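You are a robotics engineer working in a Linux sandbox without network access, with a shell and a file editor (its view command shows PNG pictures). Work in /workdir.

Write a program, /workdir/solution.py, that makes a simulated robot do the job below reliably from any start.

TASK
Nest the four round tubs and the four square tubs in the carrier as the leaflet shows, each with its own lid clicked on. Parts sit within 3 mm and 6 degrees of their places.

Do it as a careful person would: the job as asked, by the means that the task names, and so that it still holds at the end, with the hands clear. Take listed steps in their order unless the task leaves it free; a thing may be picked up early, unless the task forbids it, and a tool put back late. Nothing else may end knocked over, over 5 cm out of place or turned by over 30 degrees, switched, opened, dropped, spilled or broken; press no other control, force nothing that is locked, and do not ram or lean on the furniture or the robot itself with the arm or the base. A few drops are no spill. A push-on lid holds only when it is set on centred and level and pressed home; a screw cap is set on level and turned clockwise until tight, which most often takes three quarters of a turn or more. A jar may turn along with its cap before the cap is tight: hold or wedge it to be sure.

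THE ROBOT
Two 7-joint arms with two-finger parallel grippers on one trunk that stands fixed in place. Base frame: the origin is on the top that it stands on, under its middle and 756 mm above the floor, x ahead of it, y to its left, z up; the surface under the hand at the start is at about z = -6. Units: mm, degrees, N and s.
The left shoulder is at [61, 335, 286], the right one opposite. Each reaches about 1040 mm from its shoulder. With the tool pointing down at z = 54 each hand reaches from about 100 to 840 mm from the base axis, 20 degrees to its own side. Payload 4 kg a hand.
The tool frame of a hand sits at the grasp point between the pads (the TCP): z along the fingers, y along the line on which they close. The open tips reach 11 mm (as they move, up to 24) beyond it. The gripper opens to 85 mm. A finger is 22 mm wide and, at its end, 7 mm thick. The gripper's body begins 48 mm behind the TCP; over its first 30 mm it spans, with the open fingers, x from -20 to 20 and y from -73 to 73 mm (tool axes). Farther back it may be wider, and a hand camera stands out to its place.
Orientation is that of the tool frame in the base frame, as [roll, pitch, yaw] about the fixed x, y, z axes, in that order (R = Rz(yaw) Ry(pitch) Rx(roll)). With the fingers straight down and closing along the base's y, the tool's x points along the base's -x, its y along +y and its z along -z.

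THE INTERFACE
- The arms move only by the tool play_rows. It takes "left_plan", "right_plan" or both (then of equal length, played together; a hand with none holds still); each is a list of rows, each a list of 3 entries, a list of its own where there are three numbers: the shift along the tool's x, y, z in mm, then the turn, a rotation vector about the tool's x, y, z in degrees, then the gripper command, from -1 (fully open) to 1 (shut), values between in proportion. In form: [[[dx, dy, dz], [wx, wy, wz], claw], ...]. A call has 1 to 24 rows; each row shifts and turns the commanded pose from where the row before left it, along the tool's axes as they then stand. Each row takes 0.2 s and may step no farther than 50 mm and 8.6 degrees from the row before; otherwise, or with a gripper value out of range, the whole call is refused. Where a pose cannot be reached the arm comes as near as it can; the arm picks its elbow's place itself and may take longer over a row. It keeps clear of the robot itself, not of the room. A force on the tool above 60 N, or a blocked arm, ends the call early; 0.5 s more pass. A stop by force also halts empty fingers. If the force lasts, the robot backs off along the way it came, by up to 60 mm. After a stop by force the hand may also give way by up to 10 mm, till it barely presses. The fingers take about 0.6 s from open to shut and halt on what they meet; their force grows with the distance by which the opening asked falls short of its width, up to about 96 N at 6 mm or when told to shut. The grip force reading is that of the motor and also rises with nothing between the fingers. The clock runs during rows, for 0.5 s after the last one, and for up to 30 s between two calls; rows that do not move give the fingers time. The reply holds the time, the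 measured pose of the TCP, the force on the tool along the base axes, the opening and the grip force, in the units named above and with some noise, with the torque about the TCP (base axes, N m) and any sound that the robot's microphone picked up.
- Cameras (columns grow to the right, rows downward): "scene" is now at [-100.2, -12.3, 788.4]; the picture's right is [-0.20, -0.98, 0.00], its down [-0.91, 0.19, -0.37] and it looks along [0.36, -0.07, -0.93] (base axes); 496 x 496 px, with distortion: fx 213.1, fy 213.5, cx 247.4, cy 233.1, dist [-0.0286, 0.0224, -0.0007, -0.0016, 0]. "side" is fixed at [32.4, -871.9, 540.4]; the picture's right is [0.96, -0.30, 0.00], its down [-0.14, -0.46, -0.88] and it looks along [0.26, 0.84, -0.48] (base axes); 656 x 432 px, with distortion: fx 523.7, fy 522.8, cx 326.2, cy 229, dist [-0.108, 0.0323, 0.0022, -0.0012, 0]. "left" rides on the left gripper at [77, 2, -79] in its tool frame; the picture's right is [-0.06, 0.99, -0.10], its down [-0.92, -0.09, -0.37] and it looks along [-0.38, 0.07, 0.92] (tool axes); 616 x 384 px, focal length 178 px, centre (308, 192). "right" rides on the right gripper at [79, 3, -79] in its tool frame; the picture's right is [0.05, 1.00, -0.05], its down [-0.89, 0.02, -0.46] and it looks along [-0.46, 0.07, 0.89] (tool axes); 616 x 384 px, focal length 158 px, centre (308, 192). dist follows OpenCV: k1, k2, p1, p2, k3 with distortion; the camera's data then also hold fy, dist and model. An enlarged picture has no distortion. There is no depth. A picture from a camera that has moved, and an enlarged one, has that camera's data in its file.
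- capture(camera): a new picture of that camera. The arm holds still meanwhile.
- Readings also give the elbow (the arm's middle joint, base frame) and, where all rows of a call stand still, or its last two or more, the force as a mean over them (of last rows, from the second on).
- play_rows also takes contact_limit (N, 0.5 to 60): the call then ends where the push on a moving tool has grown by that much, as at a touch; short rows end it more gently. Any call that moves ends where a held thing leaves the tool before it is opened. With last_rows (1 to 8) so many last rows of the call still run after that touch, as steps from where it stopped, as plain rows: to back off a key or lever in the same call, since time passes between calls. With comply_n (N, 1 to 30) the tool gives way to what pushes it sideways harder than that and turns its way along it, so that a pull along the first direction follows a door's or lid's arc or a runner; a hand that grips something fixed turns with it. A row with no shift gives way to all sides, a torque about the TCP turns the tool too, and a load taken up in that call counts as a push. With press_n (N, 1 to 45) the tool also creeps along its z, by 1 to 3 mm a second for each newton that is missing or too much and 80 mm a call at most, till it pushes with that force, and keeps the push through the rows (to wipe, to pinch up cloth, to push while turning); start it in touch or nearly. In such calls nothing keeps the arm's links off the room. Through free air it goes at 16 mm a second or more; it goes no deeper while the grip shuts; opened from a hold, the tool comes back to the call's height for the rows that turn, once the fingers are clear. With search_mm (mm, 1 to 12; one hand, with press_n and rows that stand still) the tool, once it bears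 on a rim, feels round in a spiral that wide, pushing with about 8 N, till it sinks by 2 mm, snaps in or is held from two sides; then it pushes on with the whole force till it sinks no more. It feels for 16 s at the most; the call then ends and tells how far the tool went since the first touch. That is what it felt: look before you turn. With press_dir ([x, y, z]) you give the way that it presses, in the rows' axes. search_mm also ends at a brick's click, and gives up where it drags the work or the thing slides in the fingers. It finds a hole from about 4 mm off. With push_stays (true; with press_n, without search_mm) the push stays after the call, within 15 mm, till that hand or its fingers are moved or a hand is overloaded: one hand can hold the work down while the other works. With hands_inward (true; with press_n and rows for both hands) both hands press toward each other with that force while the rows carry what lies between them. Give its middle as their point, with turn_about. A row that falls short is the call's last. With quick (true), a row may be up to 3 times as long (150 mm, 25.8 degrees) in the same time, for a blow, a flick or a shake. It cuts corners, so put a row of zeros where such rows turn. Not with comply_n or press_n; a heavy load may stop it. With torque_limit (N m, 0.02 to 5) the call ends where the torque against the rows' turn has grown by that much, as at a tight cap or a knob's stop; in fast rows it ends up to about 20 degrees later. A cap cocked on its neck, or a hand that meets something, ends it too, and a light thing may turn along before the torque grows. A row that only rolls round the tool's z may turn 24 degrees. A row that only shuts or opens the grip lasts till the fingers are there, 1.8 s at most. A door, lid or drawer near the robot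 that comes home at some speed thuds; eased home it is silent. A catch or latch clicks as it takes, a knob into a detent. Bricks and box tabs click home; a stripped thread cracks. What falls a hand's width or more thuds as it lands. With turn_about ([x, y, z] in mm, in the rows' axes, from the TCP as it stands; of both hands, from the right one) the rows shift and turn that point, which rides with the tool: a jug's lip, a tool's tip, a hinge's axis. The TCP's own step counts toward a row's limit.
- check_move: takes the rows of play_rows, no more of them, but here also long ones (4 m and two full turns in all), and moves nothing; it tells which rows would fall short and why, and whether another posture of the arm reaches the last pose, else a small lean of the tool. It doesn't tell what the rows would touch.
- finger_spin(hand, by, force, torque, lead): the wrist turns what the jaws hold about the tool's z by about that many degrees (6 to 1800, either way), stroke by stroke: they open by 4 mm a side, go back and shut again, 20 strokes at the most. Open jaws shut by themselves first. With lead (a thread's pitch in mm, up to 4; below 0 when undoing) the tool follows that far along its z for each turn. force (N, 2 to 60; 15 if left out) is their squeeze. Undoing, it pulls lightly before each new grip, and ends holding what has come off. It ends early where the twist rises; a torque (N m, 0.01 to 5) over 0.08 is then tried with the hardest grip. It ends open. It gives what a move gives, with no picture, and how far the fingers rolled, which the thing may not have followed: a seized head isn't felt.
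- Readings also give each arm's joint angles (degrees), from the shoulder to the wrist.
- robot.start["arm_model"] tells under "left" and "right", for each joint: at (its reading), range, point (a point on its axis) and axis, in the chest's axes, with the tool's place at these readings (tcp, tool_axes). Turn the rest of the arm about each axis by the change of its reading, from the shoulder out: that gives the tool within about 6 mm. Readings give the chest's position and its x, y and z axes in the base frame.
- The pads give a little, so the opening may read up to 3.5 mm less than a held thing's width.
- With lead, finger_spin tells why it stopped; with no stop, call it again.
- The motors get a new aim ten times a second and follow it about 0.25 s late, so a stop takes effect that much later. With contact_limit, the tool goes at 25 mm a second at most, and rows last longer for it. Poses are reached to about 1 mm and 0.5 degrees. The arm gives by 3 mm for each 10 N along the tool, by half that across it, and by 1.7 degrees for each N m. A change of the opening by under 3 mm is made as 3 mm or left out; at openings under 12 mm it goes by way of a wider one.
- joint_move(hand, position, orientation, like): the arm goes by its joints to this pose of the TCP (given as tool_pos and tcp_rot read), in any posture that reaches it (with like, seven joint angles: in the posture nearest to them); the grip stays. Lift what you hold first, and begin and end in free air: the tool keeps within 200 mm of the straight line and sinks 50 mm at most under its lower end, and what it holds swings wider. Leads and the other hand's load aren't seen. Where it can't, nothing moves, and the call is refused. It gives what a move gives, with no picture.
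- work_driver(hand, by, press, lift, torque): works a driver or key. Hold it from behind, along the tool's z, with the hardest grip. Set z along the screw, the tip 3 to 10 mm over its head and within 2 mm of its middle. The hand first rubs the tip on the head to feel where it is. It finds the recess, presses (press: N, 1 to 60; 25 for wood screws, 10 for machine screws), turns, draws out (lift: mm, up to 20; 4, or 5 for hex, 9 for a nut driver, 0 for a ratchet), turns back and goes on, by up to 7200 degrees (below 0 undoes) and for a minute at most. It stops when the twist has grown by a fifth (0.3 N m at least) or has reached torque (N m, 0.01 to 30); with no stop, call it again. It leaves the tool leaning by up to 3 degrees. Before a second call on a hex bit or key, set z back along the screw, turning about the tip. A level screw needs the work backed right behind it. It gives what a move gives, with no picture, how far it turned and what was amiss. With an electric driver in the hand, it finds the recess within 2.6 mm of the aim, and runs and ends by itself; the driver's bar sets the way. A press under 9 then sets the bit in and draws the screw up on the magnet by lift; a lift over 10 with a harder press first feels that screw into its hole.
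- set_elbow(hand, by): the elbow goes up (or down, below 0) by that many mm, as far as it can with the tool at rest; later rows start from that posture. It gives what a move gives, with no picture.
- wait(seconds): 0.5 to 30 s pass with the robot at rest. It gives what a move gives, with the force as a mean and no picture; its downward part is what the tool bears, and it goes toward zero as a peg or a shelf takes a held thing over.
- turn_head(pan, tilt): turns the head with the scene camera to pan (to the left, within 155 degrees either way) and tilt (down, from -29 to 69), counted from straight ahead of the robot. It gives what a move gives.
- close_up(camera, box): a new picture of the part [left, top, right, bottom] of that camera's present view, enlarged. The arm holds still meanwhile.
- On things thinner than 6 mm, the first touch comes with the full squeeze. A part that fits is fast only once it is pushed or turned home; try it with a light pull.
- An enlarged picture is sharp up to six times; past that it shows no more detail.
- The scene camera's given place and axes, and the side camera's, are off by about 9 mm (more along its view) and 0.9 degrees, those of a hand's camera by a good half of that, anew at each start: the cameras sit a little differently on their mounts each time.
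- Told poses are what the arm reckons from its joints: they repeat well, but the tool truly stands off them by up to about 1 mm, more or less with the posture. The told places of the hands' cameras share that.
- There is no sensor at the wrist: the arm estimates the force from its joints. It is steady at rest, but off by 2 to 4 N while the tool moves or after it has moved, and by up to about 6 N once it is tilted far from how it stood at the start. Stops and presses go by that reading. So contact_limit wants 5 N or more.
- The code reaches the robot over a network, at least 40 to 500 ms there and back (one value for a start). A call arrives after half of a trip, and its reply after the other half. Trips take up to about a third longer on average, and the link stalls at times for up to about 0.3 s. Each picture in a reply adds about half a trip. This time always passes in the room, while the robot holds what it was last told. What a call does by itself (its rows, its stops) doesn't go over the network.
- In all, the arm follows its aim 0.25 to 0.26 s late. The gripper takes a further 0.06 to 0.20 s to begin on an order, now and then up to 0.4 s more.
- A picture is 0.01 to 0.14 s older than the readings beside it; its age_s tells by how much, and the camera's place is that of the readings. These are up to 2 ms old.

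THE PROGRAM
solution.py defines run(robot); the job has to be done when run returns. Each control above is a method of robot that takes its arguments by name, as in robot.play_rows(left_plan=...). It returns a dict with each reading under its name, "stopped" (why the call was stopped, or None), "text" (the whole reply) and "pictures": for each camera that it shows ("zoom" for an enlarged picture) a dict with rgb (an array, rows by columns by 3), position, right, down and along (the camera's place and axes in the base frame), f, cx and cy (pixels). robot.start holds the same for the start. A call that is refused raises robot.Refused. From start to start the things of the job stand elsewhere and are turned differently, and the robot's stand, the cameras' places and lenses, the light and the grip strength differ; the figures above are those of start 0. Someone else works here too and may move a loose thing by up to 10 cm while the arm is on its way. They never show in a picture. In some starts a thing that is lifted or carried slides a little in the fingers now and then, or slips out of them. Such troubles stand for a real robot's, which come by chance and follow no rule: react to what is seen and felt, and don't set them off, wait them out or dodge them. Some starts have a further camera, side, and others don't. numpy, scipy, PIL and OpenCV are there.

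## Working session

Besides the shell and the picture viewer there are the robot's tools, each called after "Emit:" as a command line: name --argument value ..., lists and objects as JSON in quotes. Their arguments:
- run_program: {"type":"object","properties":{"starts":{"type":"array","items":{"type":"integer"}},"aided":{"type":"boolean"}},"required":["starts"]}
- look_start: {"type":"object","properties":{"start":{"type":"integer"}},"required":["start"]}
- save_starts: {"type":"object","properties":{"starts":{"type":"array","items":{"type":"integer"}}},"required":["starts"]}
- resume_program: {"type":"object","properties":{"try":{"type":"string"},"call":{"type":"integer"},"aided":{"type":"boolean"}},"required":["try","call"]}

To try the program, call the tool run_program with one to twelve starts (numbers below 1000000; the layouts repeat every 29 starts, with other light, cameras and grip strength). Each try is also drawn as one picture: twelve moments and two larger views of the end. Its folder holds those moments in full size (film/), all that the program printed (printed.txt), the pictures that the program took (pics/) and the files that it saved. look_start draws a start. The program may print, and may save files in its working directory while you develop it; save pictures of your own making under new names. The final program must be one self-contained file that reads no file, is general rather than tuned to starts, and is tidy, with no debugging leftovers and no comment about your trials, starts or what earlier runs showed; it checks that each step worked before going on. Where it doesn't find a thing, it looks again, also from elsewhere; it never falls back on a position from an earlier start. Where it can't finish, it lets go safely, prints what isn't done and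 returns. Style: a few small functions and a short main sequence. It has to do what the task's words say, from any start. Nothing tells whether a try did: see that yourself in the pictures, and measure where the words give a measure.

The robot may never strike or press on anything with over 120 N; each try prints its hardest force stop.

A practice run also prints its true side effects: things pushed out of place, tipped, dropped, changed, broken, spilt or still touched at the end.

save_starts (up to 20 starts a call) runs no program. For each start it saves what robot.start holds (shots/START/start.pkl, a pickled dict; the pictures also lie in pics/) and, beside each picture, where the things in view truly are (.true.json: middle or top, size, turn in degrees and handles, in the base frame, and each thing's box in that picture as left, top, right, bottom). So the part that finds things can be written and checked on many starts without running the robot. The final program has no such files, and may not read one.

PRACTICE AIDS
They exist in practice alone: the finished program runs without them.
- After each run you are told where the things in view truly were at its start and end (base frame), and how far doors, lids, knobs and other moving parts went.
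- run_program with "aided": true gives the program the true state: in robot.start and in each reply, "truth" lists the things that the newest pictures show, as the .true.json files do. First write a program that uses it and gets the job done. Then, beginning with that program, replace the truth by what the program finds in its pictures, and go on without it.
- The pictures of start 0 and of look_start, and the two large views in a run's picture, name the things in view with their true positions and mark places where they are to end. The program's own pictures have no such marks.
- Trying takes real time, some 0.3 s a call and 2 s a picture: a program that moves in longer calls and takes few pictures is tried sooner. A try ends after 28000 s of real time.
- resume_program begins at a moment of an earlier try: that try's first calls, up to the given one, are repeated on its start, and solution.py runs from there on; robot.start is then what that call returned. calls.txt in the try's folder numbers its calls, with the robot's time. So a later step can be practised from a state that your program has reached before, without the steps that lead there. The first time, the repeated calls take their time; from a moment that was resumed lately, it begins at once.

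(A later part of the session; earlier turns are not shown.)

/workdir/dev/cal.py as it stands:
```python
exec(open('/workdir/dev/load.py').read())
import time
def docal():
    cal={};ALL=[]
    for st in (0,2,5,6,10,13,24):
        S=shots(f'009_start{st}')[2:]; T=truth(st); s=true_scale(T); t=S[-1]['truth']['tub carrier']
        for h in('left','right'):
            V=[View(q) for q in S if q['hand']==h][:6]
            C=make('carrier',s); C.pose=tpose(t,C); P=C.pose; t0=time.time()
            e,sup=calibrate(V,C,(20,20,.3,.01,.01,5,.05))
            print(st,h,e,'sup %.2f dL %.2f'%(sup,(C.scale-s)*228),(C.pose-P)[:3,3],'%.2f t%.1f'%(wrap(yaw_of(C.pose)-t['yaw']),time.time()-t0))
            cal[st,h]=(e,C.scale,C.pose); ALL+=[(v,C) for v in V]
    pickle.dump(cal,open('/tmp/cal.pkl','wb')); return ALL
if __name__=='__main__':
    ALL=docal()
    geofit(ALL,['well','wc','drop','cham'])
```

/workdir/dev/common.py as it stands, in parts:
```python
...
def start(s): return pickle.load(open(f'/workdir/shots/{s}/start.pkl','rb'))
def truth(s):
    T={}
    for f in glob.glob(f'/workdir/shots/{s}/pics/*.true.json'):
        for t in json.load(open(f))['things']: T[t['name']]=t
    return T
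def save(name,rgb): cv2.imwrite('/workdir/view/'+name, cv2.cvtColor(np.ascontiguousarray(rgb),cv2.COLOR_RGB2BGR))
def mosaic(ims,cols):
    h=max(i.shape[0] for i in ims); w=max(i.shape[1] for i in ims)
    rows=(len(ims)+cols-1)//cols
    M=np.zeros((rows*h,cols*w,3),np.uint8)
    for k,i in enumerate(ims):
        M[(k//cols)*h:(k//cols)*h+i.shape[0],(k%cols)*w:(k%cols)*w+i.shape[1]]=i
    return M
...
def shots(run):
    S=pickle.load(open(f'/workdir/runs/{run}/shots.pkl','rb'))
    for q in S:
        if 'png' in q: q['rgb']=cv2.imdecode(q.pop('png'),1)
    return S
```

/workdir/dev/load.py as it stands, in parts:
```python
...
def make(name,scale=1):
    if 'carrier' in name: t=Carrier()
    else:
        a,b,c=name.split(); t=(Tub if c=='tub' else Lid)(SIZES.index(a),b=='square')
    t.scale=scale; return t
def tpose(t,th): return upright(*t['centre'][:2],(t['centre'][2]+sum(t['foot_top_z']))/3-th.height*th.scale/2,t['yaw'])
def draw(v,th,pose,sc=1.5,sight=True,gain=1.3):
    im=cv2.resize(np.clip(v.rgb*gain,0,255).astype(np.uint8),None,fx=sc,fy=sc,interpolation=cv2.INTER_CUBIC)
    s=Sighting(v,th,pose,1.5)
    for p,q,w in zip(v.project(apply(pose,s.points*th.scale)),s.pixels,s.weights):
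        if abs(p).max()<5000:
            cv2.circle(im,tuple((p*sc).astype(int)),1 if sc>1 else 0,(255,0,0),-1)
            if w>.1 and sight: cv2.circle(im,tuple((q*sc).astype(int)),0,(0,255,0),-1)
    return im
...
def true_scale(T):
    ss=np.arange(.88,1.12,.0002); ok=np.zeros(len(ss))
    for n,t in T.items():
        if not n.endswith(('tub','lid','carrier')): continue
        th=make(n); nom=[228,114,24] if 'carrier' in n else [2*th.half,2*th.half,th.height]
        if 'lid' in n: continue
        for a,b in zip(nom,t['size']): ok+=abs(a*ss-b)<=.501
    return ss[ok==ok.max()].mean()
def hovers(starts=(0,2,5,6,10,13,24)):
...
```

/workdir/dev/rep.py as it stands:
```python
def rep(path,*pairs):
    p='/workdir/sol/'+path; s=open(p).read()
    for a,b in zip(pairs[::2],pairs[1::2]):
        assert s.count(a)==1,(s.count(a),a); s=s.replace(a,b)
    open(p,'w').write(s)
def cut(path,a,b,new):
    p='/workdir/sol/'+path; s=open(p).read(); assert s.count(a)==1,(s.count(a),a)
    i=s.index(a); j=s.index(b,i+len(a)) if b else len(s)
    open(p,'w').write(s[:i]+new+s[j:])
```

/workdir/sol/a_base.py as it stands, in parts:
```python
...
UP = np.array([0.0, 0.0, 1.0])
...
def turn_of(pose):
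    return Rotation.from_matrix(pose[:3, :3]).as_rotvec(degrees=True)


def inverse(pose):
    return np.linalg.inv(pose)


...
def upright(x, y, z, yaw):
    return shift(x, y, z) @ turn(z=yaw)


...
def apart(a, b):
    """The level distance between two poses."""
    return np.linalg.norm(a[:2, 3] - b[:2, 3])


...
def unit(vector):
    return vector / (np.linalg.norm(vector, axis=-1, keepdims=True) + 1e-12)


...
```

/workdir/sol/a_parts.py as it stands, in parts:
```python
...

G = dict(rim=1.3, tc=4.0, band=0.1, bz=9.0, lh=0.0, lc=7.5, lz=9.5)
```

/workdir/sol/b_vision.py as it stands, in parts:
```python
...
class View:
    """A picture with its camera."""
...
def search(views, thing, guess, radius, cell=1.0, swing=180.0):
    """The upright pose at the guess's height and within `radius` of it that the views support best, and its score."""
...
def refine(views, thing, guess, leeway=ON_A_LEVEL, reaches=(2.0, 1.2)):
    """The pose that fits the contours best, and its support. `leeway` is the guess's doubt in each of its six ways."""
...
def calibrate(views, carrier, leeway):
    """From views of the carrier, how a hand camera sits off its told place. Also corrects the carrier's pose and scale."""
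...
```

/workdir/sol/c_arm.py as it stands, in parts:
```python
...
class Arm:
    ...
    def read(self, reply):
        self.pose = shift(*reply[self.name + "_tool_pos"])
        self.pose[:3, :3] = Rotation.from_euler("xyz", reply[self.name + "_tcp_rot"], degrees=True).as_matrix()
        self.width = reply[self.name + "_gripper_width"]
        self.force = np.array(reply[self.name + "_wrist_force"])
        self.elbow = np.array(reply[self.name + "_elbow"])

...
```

View /workdir/view/a.png

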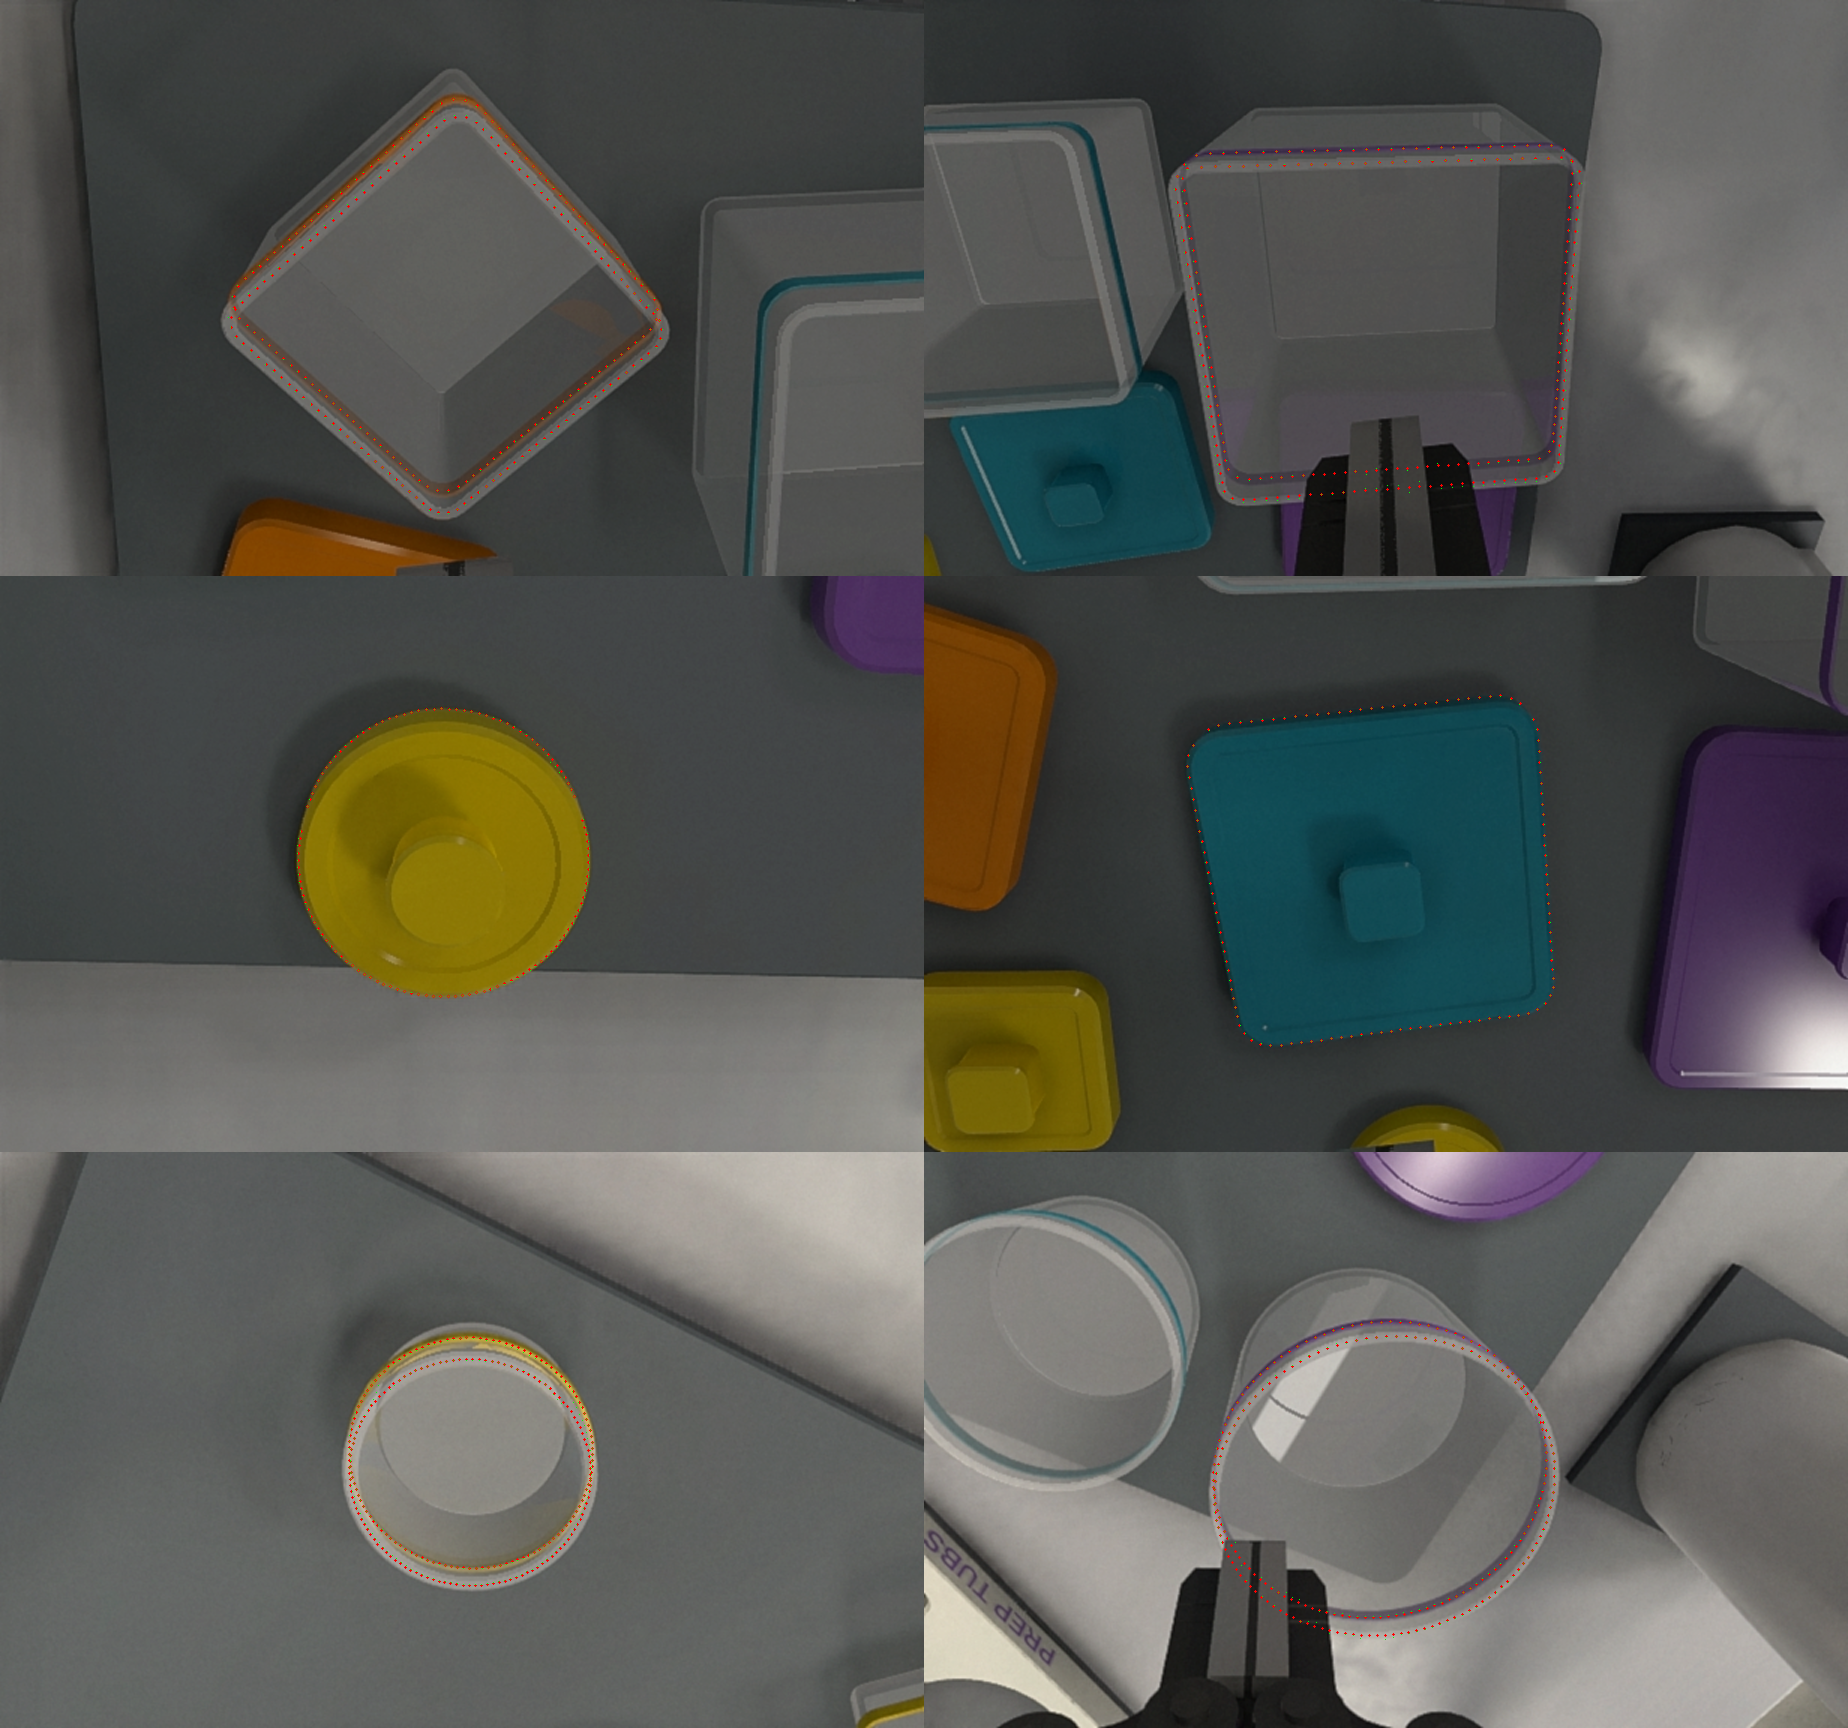

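```bash
cd /workdir && PYTHONPATH=dev python3 - <<'E'
from rep import *
rep('a_parts.py',"rim=1.3, tc=4.0, band=0.1, bz=9.0, lh=0.0, lc=7.5, lz=9.5","rim=1.02, tc=4.4, band=0.14, bz=8.9, lh=-0.15, lc=7.9, lz=9.35")
E
cat > /tmp/a.py <<'E'
exec(open('/workdir/dev/load.py').read())
import time
H=hovers()
for kind in(Tub,Lid):
  for lv in range(4):
    D=[]
    for v,t in H:
        if isinstance(t,kind) and t.level==lv:
            p,s=refine([v],t,t.pose); p2,s2=refine([v],t,p,(20,20,20,.01,.01,20))
            r=unit(v.pose[:3,0]*[1,1,0]); f=np.cross(UP,r); d=(p-t.true)[:3,3]
            D.append([d@f,d@r,s,(p2-t.true)[2,3]])
    print(kind.__name__,lv,np.mean(D,0),np.std(D,0))
cal=pickle.load(open('/tmp/cal.pkl','rb'))
for st in (0,2,5,6,10,13,24):
    S=shots(f'009_start{st}')[2:]; T=truth(st); T.update(S[0]['truth']); s=true_scale(T); cy=T['tub carrier']['centre'][1]
    out={}; t0=time.time()
    for i,h in enumerate(('left','right')):
        Q=[q for q in S if q['hand']==h]; V=[View(Q[k],cal[st,h][0]) for k in (6,8)]
        N=[n for n,t in T.items() if n.endswith(('tub','lid')) and (t['centre'][1]>cy)==(i==0)]
        c=np.mean([T[n]['centre'] for n in N],0); z=cal[st,h][2][2,3]+21
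        for K in (Tub,Lid):
          for lv in range(4):
            for sq in (0,1):
                th=K(lv,sq); th.scale=s
                p,sc=search(V,th,upright(c[0],c[1],z,0),200,1.5); p,su=refine(V,th,p,(20,20,3,.01,.01,20))
                e=apart(p,tpose(T[th.name],th)) if th.name in T else -1
                out.setdefault(th.name,[]).append((sc,su,e))
    print(st,'t%.0f'%(time.time()-t0),' | '.join('%s %.2f/%.2f e%.1f (%.2f/%.2f)'%(''.join(w[0] for w in n.split()),*max(o),*min(o)[:2]) for n,o in out.items()))
E
python3 /tmp/a.py
```

```text
Tub 0 [-0.21  0.13  0.7   0.11] [0.62 0.41 0.05 0.5 ]
Tub 1 [-0.36  0.26  0.81  0.07] [0.56 0.52 0.04 0.52]
Tub 2 [-0.5   0.23  0.88 -0.09] [0.73 0.53 0.06 0.55]
Tub 3 [-0.53  0.47  0.88 -0.08] [0.59 0.41 0.02 0.74]
Lid 0 [-0.21  0.02  0.74  0.29] [0.48 0.31 0.03 0.45]
Lid 1 [-0.28 -0.06  0.83 -0.25] [0.57 0.5  0.03 0.55]
Lid 2 [-0.44  0.1   0.91  0.04] [0.58 0.6  0.02 0.62]
Lid 3 [-0.02 -0.21  0.91  0.01] [0.7  0.64 0.02 0.61]
0 t3 lrt 0.40/0.57 e1.0 (0.10/0.10) | lst 0.29/0.40 e0.6 (0.13/0.12) | mrt 0.44/0.58 e0.8 (0.19/0.20) | mst 0.56/0.72 e0.7 (0.13/0.12) | srt 0.58/0.78 e0.7 (0.24/0.25) | sst 0.60/0.84 e0.4 (0.19/0.18) | trt 0.55/0.66 e0.3 (0.15/0.15) | tst 0.46/0.61 e0.6 (0.21/0.31) | lrl 0.65/0.44 e0.7 (0.29/0.08) | lsl 0.62/0.34 e-1.0 (0.36/0.10) | mrl 0.77/0.49 e0.5 (0.32/0.14) | msl 0.73/0.46 e0.9 (0.42/0.09) | srl 0.88/0.68 e0.7 (0.56/0.21) | ssl 0.89/0.70 e0.5 (0.61/0.14) | trl 0.87/0.54 e0.9 (0.47/0.07) | tsl 0.88/0.77 e0.6 (0.45/0.12)
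2 t3 lrt 0.38/0.43 e2.0 (0.19/0.19) | lst 0.42/0.62 e1.0 (0.11/0.11) | mrt 0.45/0.63 e1.7 (0.18/0.21) | mst 0.49/0.69 e1.9 (0.15/0.15) | srt 0.50/0.76 e1.6 (0.20/0.23) | sst 0.45/0.69 e1.5 (0.19/0.19) | trt 0.53/0.74 e2.3 (0.30/0.26) | tst 0.52/0.67 e1.2 (0.21/0.23) | lrl 0.74/0.46 e1.5 (0.29/0.13) | lsl 0.62/0.44 e-1.0 (0.37/0.09) | mrl 0.68/0.44 e2.3 (0.30/0.15) | msl 0.72/0.48 e0.8 (0.38/0.11) | srl 0.87/0.53 e2.4 (0.55/0.21) | ssl 0.85/0.62 e1.1 (0.60/0.12) | trl 0.81/0.61 e1.2 (0.62/0.25) | tsl 0.85/0.62 e2.0 (0.71/0.16)
5 t3 lrt 0.38/0.47 e1.1 (0.14/0.15) | lst 0.38/0.51 e1.5 (0.13/0.13) | mrt 0.53/0.64 e1.0 (0.14/0.16) | mst 0.34/0.60 e0.7 (0.16/0.17) | srt 0.56/0.78 e0.9 (0.19/0.20) | sst 0.43/0.61 e1.0 (0.18/0.19) | trt 0.55/0.65 e1.3 (0.12/0.25) | tst 0.52/0.71 e0.2 (0.16/0.18) | lrl 0.73/0.48 e0.5 (0.34/0.08) | lsl 0.68/0.39 e-1.0 (0.35/0.09) | mrl 0.72/0.46 e0.2 (0.32/0.13) | msl 0.70/0.39 e0.4 (0.40/0.10) | srl 0.85/0.59 e0.7 (0.57/0.06) | ssl 0.84/0.57 e0.4 (0.61/0.16) | trl 0.72/0.40 e1.5 (0.32/0.04) | tsl 0.83/0.47 e0.7 (0.38/0.15)
6 t2 lrt 0.37/0.44 e1.4 (0.14/0.16) | lst 0.33/0.48 e0.6 (0.11/0.11) | mrt 0.46/0.60 e0.8 (0.18/0.22) | mst 0.40/0.54 e1.0 (0.14/0.13) | srt 0.62/0.72 e1.4 (0.27/0.25) | sst 0.50/0.74 e0.7 (0.18/0.17) | trt 0.42/0.68 e0.7 (0.21/0.32) | tst 0.48/0.64 e0.9 (0.20/0.24) | lrl 0.64/0.34 e1.0 (0.29/0.08) | lsl 0.58/0.26 e-1.0 (0.33/0.08) | mrl 0.63/0.37 e0.6 (0.33/0.13) | msl 0.64/0.47 e0.6 (0.32/0.08) | srl 0.84/0.55 e0.6 (0.49/0.18) | ssl 0.81/0.54 e1.3 (0.50/0.12) | trl 0.85/0.60 e0.6 (0.35/0.05) | tsl 0.83/0.61 e0.3 (0.37/0.21)
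10 t2 lrt 0.50/0.66 e2.2 (0.21/0.23) | lst 0.54/0.67 e0.4 (0.14/0.15) | mrt 0.51/0.68 e1.0 (0.16/0.16) | mst 0.30/0.53 e1.0 (0.15/0.16) | srt 0.58/0.72 e1.0 (0.22/0.23) | sst 0.46/0.68 e2.1 (0.17/0.18) | trt 0.49/0.74 e0.7 (0.17/0.34) | tst 0.45/0.64 e1.5 (0.16/0.32) | lrl 0.77/0.55 e2.2 (0.35/0.13) | lsl 0.65/0.44 e-1.0 (0.40/0.13) | mrl 0.66/0.40 e0.8 (0.37/0.15) | msl 0.73/0.50 e0.2 (0.38/0.09) | srl 0.88/0.51 e0.2 (0.64/0.19) | ssl 0.86/0.51 e1.6 (0.63/0.12) | trl 0.90/0.63 e1.7 (0.42/0.07) | tsl 0.84/0.56 e1.7 (0.48/0.12)
13 t3 lrt 0.44/0.57 e1.1 (0.15/0.14) | lst 0.34/0.50 e0.2 (0.13/0.12) | mrt 0.43/0.66 e0.5 (0.16/0.17) | mst 0.38/0.54 e0.5 (0.15/0.15) | srt 0.48/0.64 e0.4 (0.17/0.21) | sst 0.39/0.58 e0.8 (0.15/0.15) | trt 0.36/0.53 e1.1 (0.17/0.26) | tst 0.48/0.69 e0.5 (0.14/0.14) | lrl 0.71/0.53 e0.8 (0.32/0.12) | lsl 0.69/0.48 e-1.0 (0.36/0.10) | mrl 0.74/0.46 e1.1 (0.44/0.17) | msl 0.73/0.51 e0.6 (0.39/0.10) | srl 0.85/0.50 e0.4 (0.60/0.20) | ssl 0.84/0.60 e1.0 (0.61/0.13) | trl 0.86/0.57 e1.2 (0.43/0.06) | tsl 0.84/0.50 e0.9 (0.43/0.30)
24 t3 lrt 0.50/0.66 e0.4 (0.17/0.20) | lst 0.41/0.54 e0.6 (0.14/0.14) | mrt 0.35/0.59 e0.6 (0.15/0.17) | mst 0.38/0.57 e0.4 (0.16/0.14) | srt 0.33/0.49 e0.4 (0.17/0.19) | sst 0.43/0.55 e0.8 (0.13/0.15) | trt 0.41/0.65 e1.3 (0.24/0.24) | tst 0.42/0.62 e0.6 (0.16/0.20) | lrl 0.75/0.42 e0.6 (0.40/0.13) | lsl 0.78/0.44 e-1.0 (0.36/0.07) | mrl 0.74/0.46 e0.3 (0.48/0.15) | msl 0.76/0.51 e0.7 (0.39/0.11) | srl 0.87/0.51 e0.1 (0.62/0.20) | ssl 0.85/0.52 e0.2 (0.63/0.12) | trl 0.89/0.61 e0.6 (0.64/0.24) | tsl 0.84/0.58 e0.9 (0.77/0.19)
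```

```bash
cd /workdir && cat > /tmp/a.py <<'E'
exec(open('/workdir/dev/load.py').read())
S=shots('008_start9')
for i,q in enumerate(S): print(i,q['hand'],np.array(q['tp']),round(q['f']),q.get('tag'),[k for k in q if k not in('rgb','truth')] if i==0 else '')
save('a.png',mosaic([cv2.resize(q['rgb'],None,fx=.6,fy=.6) for q in S[8:]],5))
E
python3 /tmp/a.py
```

```text
0 left [301.  -12.5 144.4] 317 None ['position', 'right', 'down', 'along', 'f', 'cx', 'cy', 'age_s', 'tp', 'tR', 'width', 'q', 'hand']
1 left [326.7  30.5 183.9] 371 None 
2 left [300.2  74.6 144.1] 316 None 
3 left [251.2  74.7 184.2] 372 None 
4 right [251.2 -12.3 143.5] 313 None 
5 right [301.7 -12.3 183.7] 370 None 
6 right [325.3  31.6 144.1] 318 None 
7 right [301.4  74.2 183.8] 371 None 
8 left [370.1  80.8 130.3] 338 None 
9 left [370.1  80.8 130.3] 446 None 
10 left [370.1  80.8 130.3] 182 None 
11 left [370.7  79.9 156.5] 415 None 
12 left [370.7  79.9 156.5] 530 None 
13 left [370.7  79.9 156.5] 182 None 
14 right [369.8  80.2 143.2] 540 None 
15 right [369.8  80.2 143.2] 489 None 
16 right [369.8  80.2 143.2] 174 None 
17 left [368.9  80.5 129.9] 735 None 
18 left [368.9  80.5 129.9] 448 None 
19 left [368.9  80.5 129.9] 182 None 
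20 right [370.6  80.2 131.2] 713 None 
21 right [370.6  80.2 131.2] 451 None 
22 right [370.6  80.2 131.2] 174 None 
23 right [369.8  81.7 130.5] 453 None 
24 right [369.8  81.7 130.5] 174 None 
25 right [370.5  80.1 129.9] 532 None 
26 right [370.5  80.1 129.9] 445 None 
27 right [370.5  80.1 129.9] 174 None 
28 right [370.2  80.4 129.7] 450 None 
29 right [370.2  80.4 129.7] 174 None 
30 right [369.6  80.3 130.8] 425 None 
31 right [369.6  80.3 130.8] 452 None 
32 right [369.6  80.3 130.8] 174 None 
33 right [370.5  81.5 129. ] 448 None 
34 right [370.5  81.5 129. ] 174 None 
35 right [370.1  80.8 131.4] 348 None 
36 right [370.1  80.8 131.4] 453 None 
37 right [370.1  80.8 131.4] 174 None 
38 right [368.8  81.  130.3] 450 None 
39 right [368.8  81.  130.3] 174 None 
```

View /workdir/view/a.png

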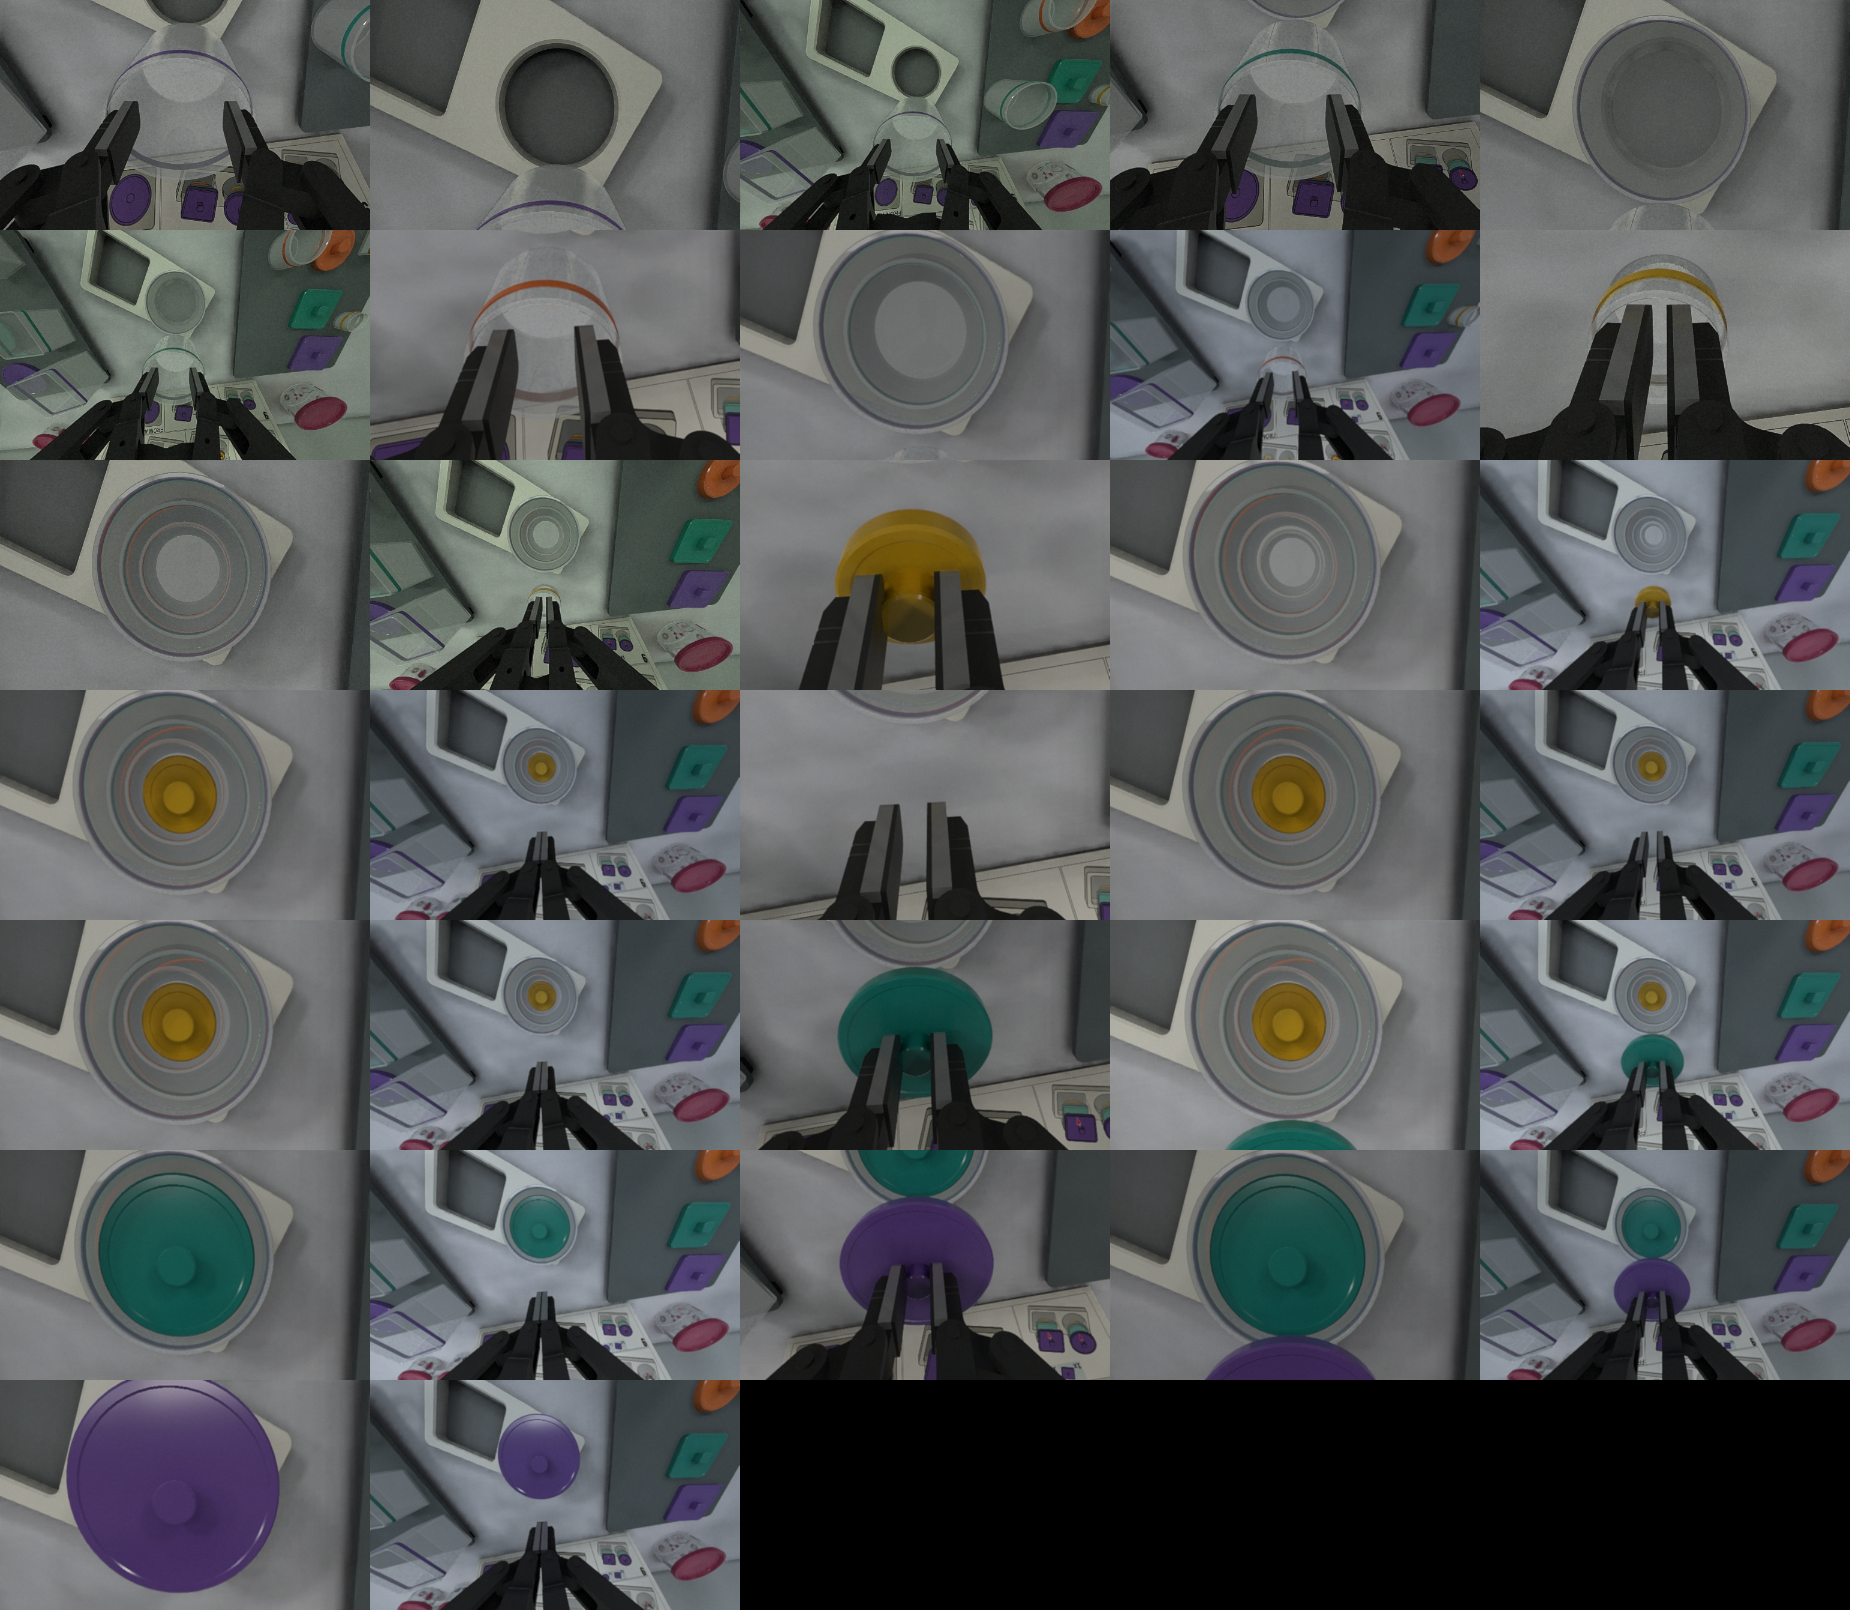

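```bash
cd /workdir && cat > /tmp/a.py <<'E'
exec(open('/workdir/dev/load.py').read())
S=shots('008_start9'); s=.9636
for q in S: q['truth']={t['name']:t for t in q['truth']}
E={}
for h in('left','right'):
    C=make('carrier',s); C.pose=tpose(S[0]['truth']['tub carrier'],C)
    E[h],sup=calibrate([View(q) for q in S[:8] if q['hand']==h],C,(20,20,.3,.01,.01,5,.05)); print(E[h],sup,C.scale,C.pose[:3,3])
ims=[]
for i,n in((8,'large round tub'),(11,'medium round tub'),(14,'small round tub'),(17,'tiny round tub'),(20,'tiny round lid'),(30,'medium round lid'),(35,'large round lid')):
    q=S[i]; v=View(q,E[q['hand']]); t=make(n,s); P=tpose(q['truth'][n],t)
    a,sa=refine([v],t,P,(3,3,3,.01,.01,5)); b,sb=refine([v],t,a,(3,3,3,3,3,5))
    print(n,(a-P)[:3,3],round(sa,2),(b-P)[:3,3],turn_of(b@inverse(P)),round(sb,2),q['truth'][n]['tilt'],P[:3,3]-q['tp'])
    if i in(8,14,17,20): ims.append(draw(v,t,b,1.5))
for i in (12,15,18,21,23,31,33,38):
    q=S[i]; v=View(q,E[q['hand']])
    for n,tt in q['truth'].items():
        t=make(n,s); P=tpose(tt,t)
        if 'round' in n and apart(P,C.pose)<70:
            g,sc=search([v],t,P,7,.7); a,sa=refine([v],t,g); print(i,n,(a-P)[:2,3],'%.2f %.2f'%(sc,sa),a[:2,3])
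            if i==21 and n.split()[0] in('tiny','small') and 'tub' in n: ims.append(draw(v,t,a,1.5))
save('a.png',mosaic(ims,2))
E
python3 /tmp/a.py
```

```text
[ 1.93 -1.59 -1.19 -0.01 -0.25 -0.79] 0.620045 0.962887864965752 [276.19  30.91  -9.28]
[ 3.11 -2.72 10.32 -0.02  0.27  0.3 ] 0.5220369 0.9648857640819504 [275.66  31.43  -9.22]
large round tub [-0.09  0.25  0.25] 0.45 [ 0.36 -0.99  0.01] [-1.03 -0.23 -0.  ] 0.47 0 [ -0.1   -0.8  -87.68]
medium round tub [-0.61 -0.33  0.18] 0.46 [ 0.12 -0.88 -0.2 ] [-0.54 -0.48 -0.  ] 0.46 0 [  0.3    0.1  -71.15]
small round tub [0.07 0.89 0.07] 0.41 [ 0.31  0.63 -0.03] [-0.37 -0.2  -0.  ] 0.42 0 [  0.2   -0.2  -58.46]
tiny round tub [ 0.62 -0.59 -0.2 ] 0.44 [ 0.77 -0.08 -0.11] [ 1.48 -0.5   0.  ] 0.44 0 [  0.1    0.5  -39.43]
tiny round lid [0.97 0.69 0.12] 0.59 [0.57 0.73 0.58] [-0.04  1.06  0.  ] 0.59 0 [  0.4   -0.2  -37.99]
medium round lid [-0.1  -0.   -0.83] 0.62 [-0.15  0.03 -0.75] [-0.14  0.2   0.  ] 0.62 0 [  1.4   -0.3  -37.26]
large round lid [ 0.29  0.53 -0.07] 0.59 [ 0.29  0.53 -0.06] [-0.04  0.03 -0.  ] 0.59 0 [  0.9   -0.8  -37.52]
12 large round tub [-0.77  0.05] 0.56 0.73 [300.23  80.05]
15 medium round tub [-0.73  1.01] 0.70 0.77 [300.27  81.01]
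15 large round tub [-0.8   0.79] 0.51 0.67 [300.2   80.79]
18 small round tub [ 0.09 -0.39] 0.76 0.80 [300.09  79.61]
18 medium round tub [-0.78  0.37] 0.68 0.77 [300.22  80.37]
18 large round tub [-0.75 -0.01] 0.58 0.78 [300.25  79.99]
21 tiny round tub [-0.52  0.53] 0.49 0.52 [299.48  81.53]
21 small round tub [0.03 0.43] 0.78 0.81 [300.03  80.43]
21 medium round tub [-0.86  1.15] 0.65 0.74 [300.14  81.15]
21 large round tub [-0.84  0.91] 0.48 0.64 [300.16  80.91]
23 tiny round tub [5.28 0.89] 0.21 0.22 [305.28  80.89]
23 small round tub [-0.51  1.13] 0.68 0.76 [298.49  79.13]
23 medium round tub [-0.67  0.82] 0.67 0.72 [300.33  81.82]
23 large round tub [-1.03  0.88] 0.52 0.67 [299.97  80.88]
23 tiny round lid [0.02 0.6 ] 0.89 0.81 [300.02  80.6 ]
31 tiny round tub [5.03 0.92] 0.21 0.22 [304.03  79.92]
31 small round tub [-0.49  0.43] 0.65 0.71 [297.51  78.43]
31 medium round tub [-0.47  0.54] 0.65 0.73 [300.53  82.54]
31 large round tub [-0.98  0.91] 0.51 0.61 [300.02  80.91]
31 tiny round lid [-0.11  0.94] 0.89 0.66 [298.89  79.94]
33 tiny round tub [-1.18 -4.32] 0.03 0.06 [298.82  73.68]
33 small round tub [-7.4  -3.24] 0.08 0.09 [290.6   73.76]
33 medium round tub [-2.33  1.34] 0.16 0.23 [299.67  81.34]
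33 large round tub [-0.48  1.02] 0.40 0.54 [300.52  82.02]
33 tiny round lid [4.9 1.4] 0.00 0.00 [304.9  79.4]
33 medium round lid [-0.75  1.41] 0.82 0.82 [301.25  81.41]
38 tiny round tub [6.49 4.82] 0.04 0.08 [307.49  82.82]
38 small round tub [-5.62 -4.43] 0.02 0.04 [293.38  71.57]
38 medium round tub [-8.01 -6.63] 0.03 0.07 [294.99  73.37]
38 large round tub [ 1.97 -5.75] 0.18 0.20 [303.97  75.25]
38 tiny round lid [ 3.5 -1.4] 0.00 0.00 [304.5  76.6]
38 medium round lid [3.5 4.2] 0.00 0.00 [306.5  84.2]
38 large round lid [-0.37  0.47] 0.70 0.70 [301.63  81.47]
```

View /workdir/view/a.png

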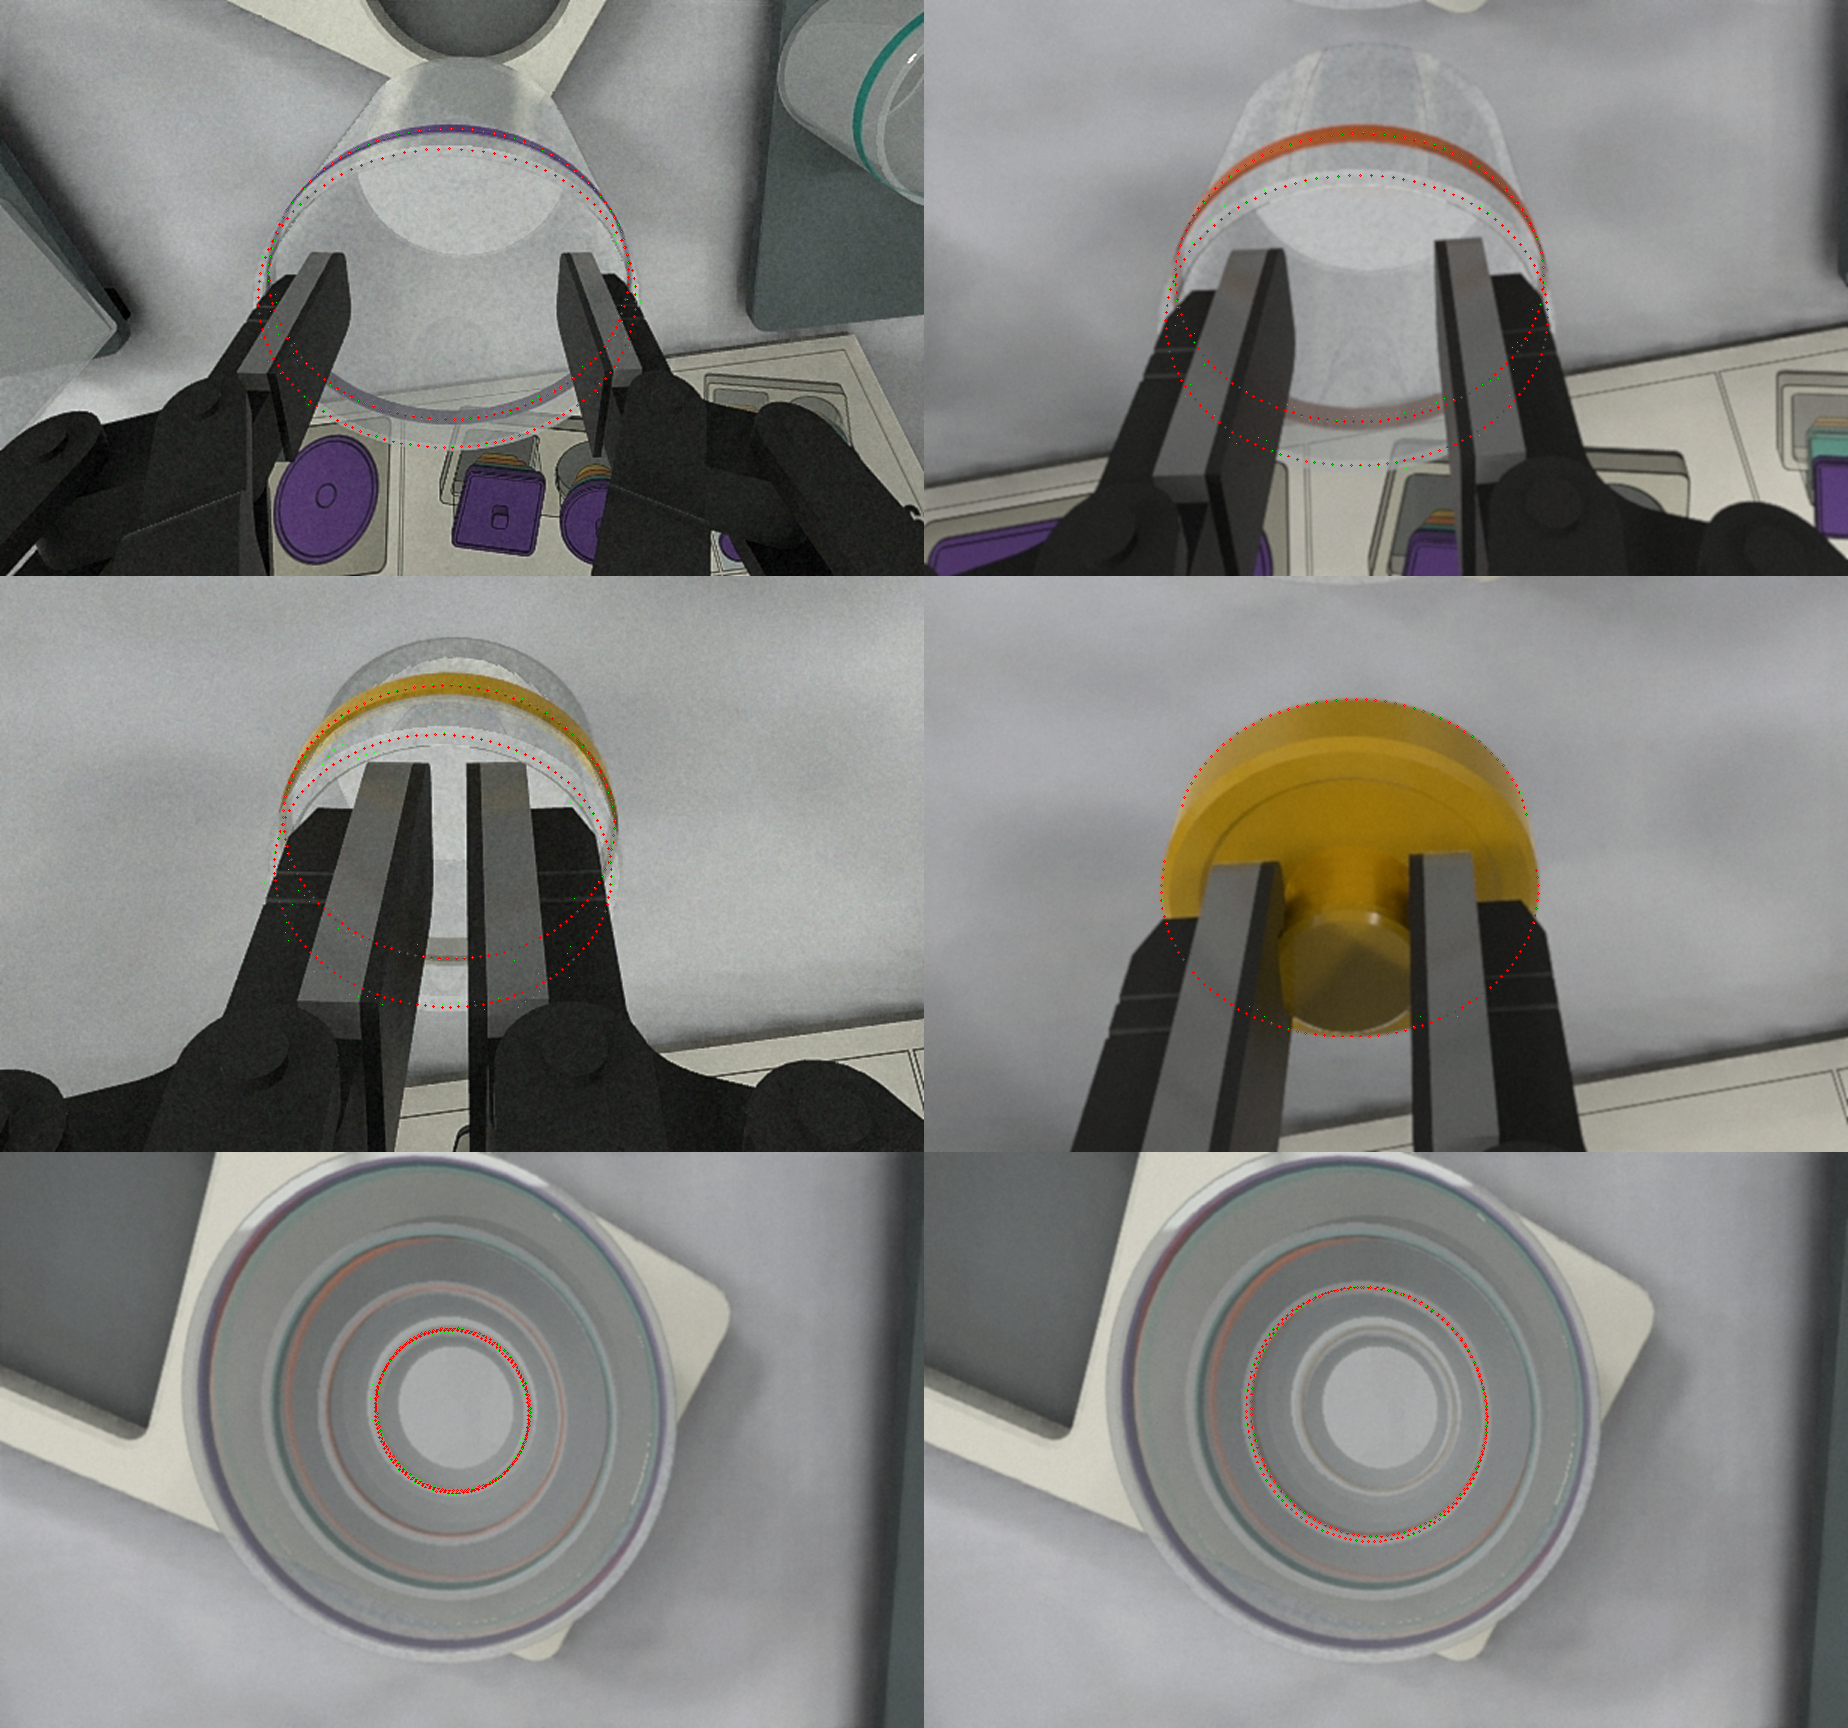

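```bash
cd /workdir
python3 - <<'E'
import sys; sys.path.insert(0,'dev')
from common import *
ims=[]
for s in range(29):
    P=start(s)['pictures']
    if 'side' in P and len(ims)<3: ims.append(P['side']['rgb']); print(s)
for s in (2,6,10,13,20,24): ims.append(cv2.resize(start(s)['pictures']['scene']['rgb'][50:320,40:450],None,fx=1.6,fy=1.6,interpolation=cv2.INTER_CUBIC))
save('a.png',mosaic(ims,3))
E
```

```text
0
1
2
```

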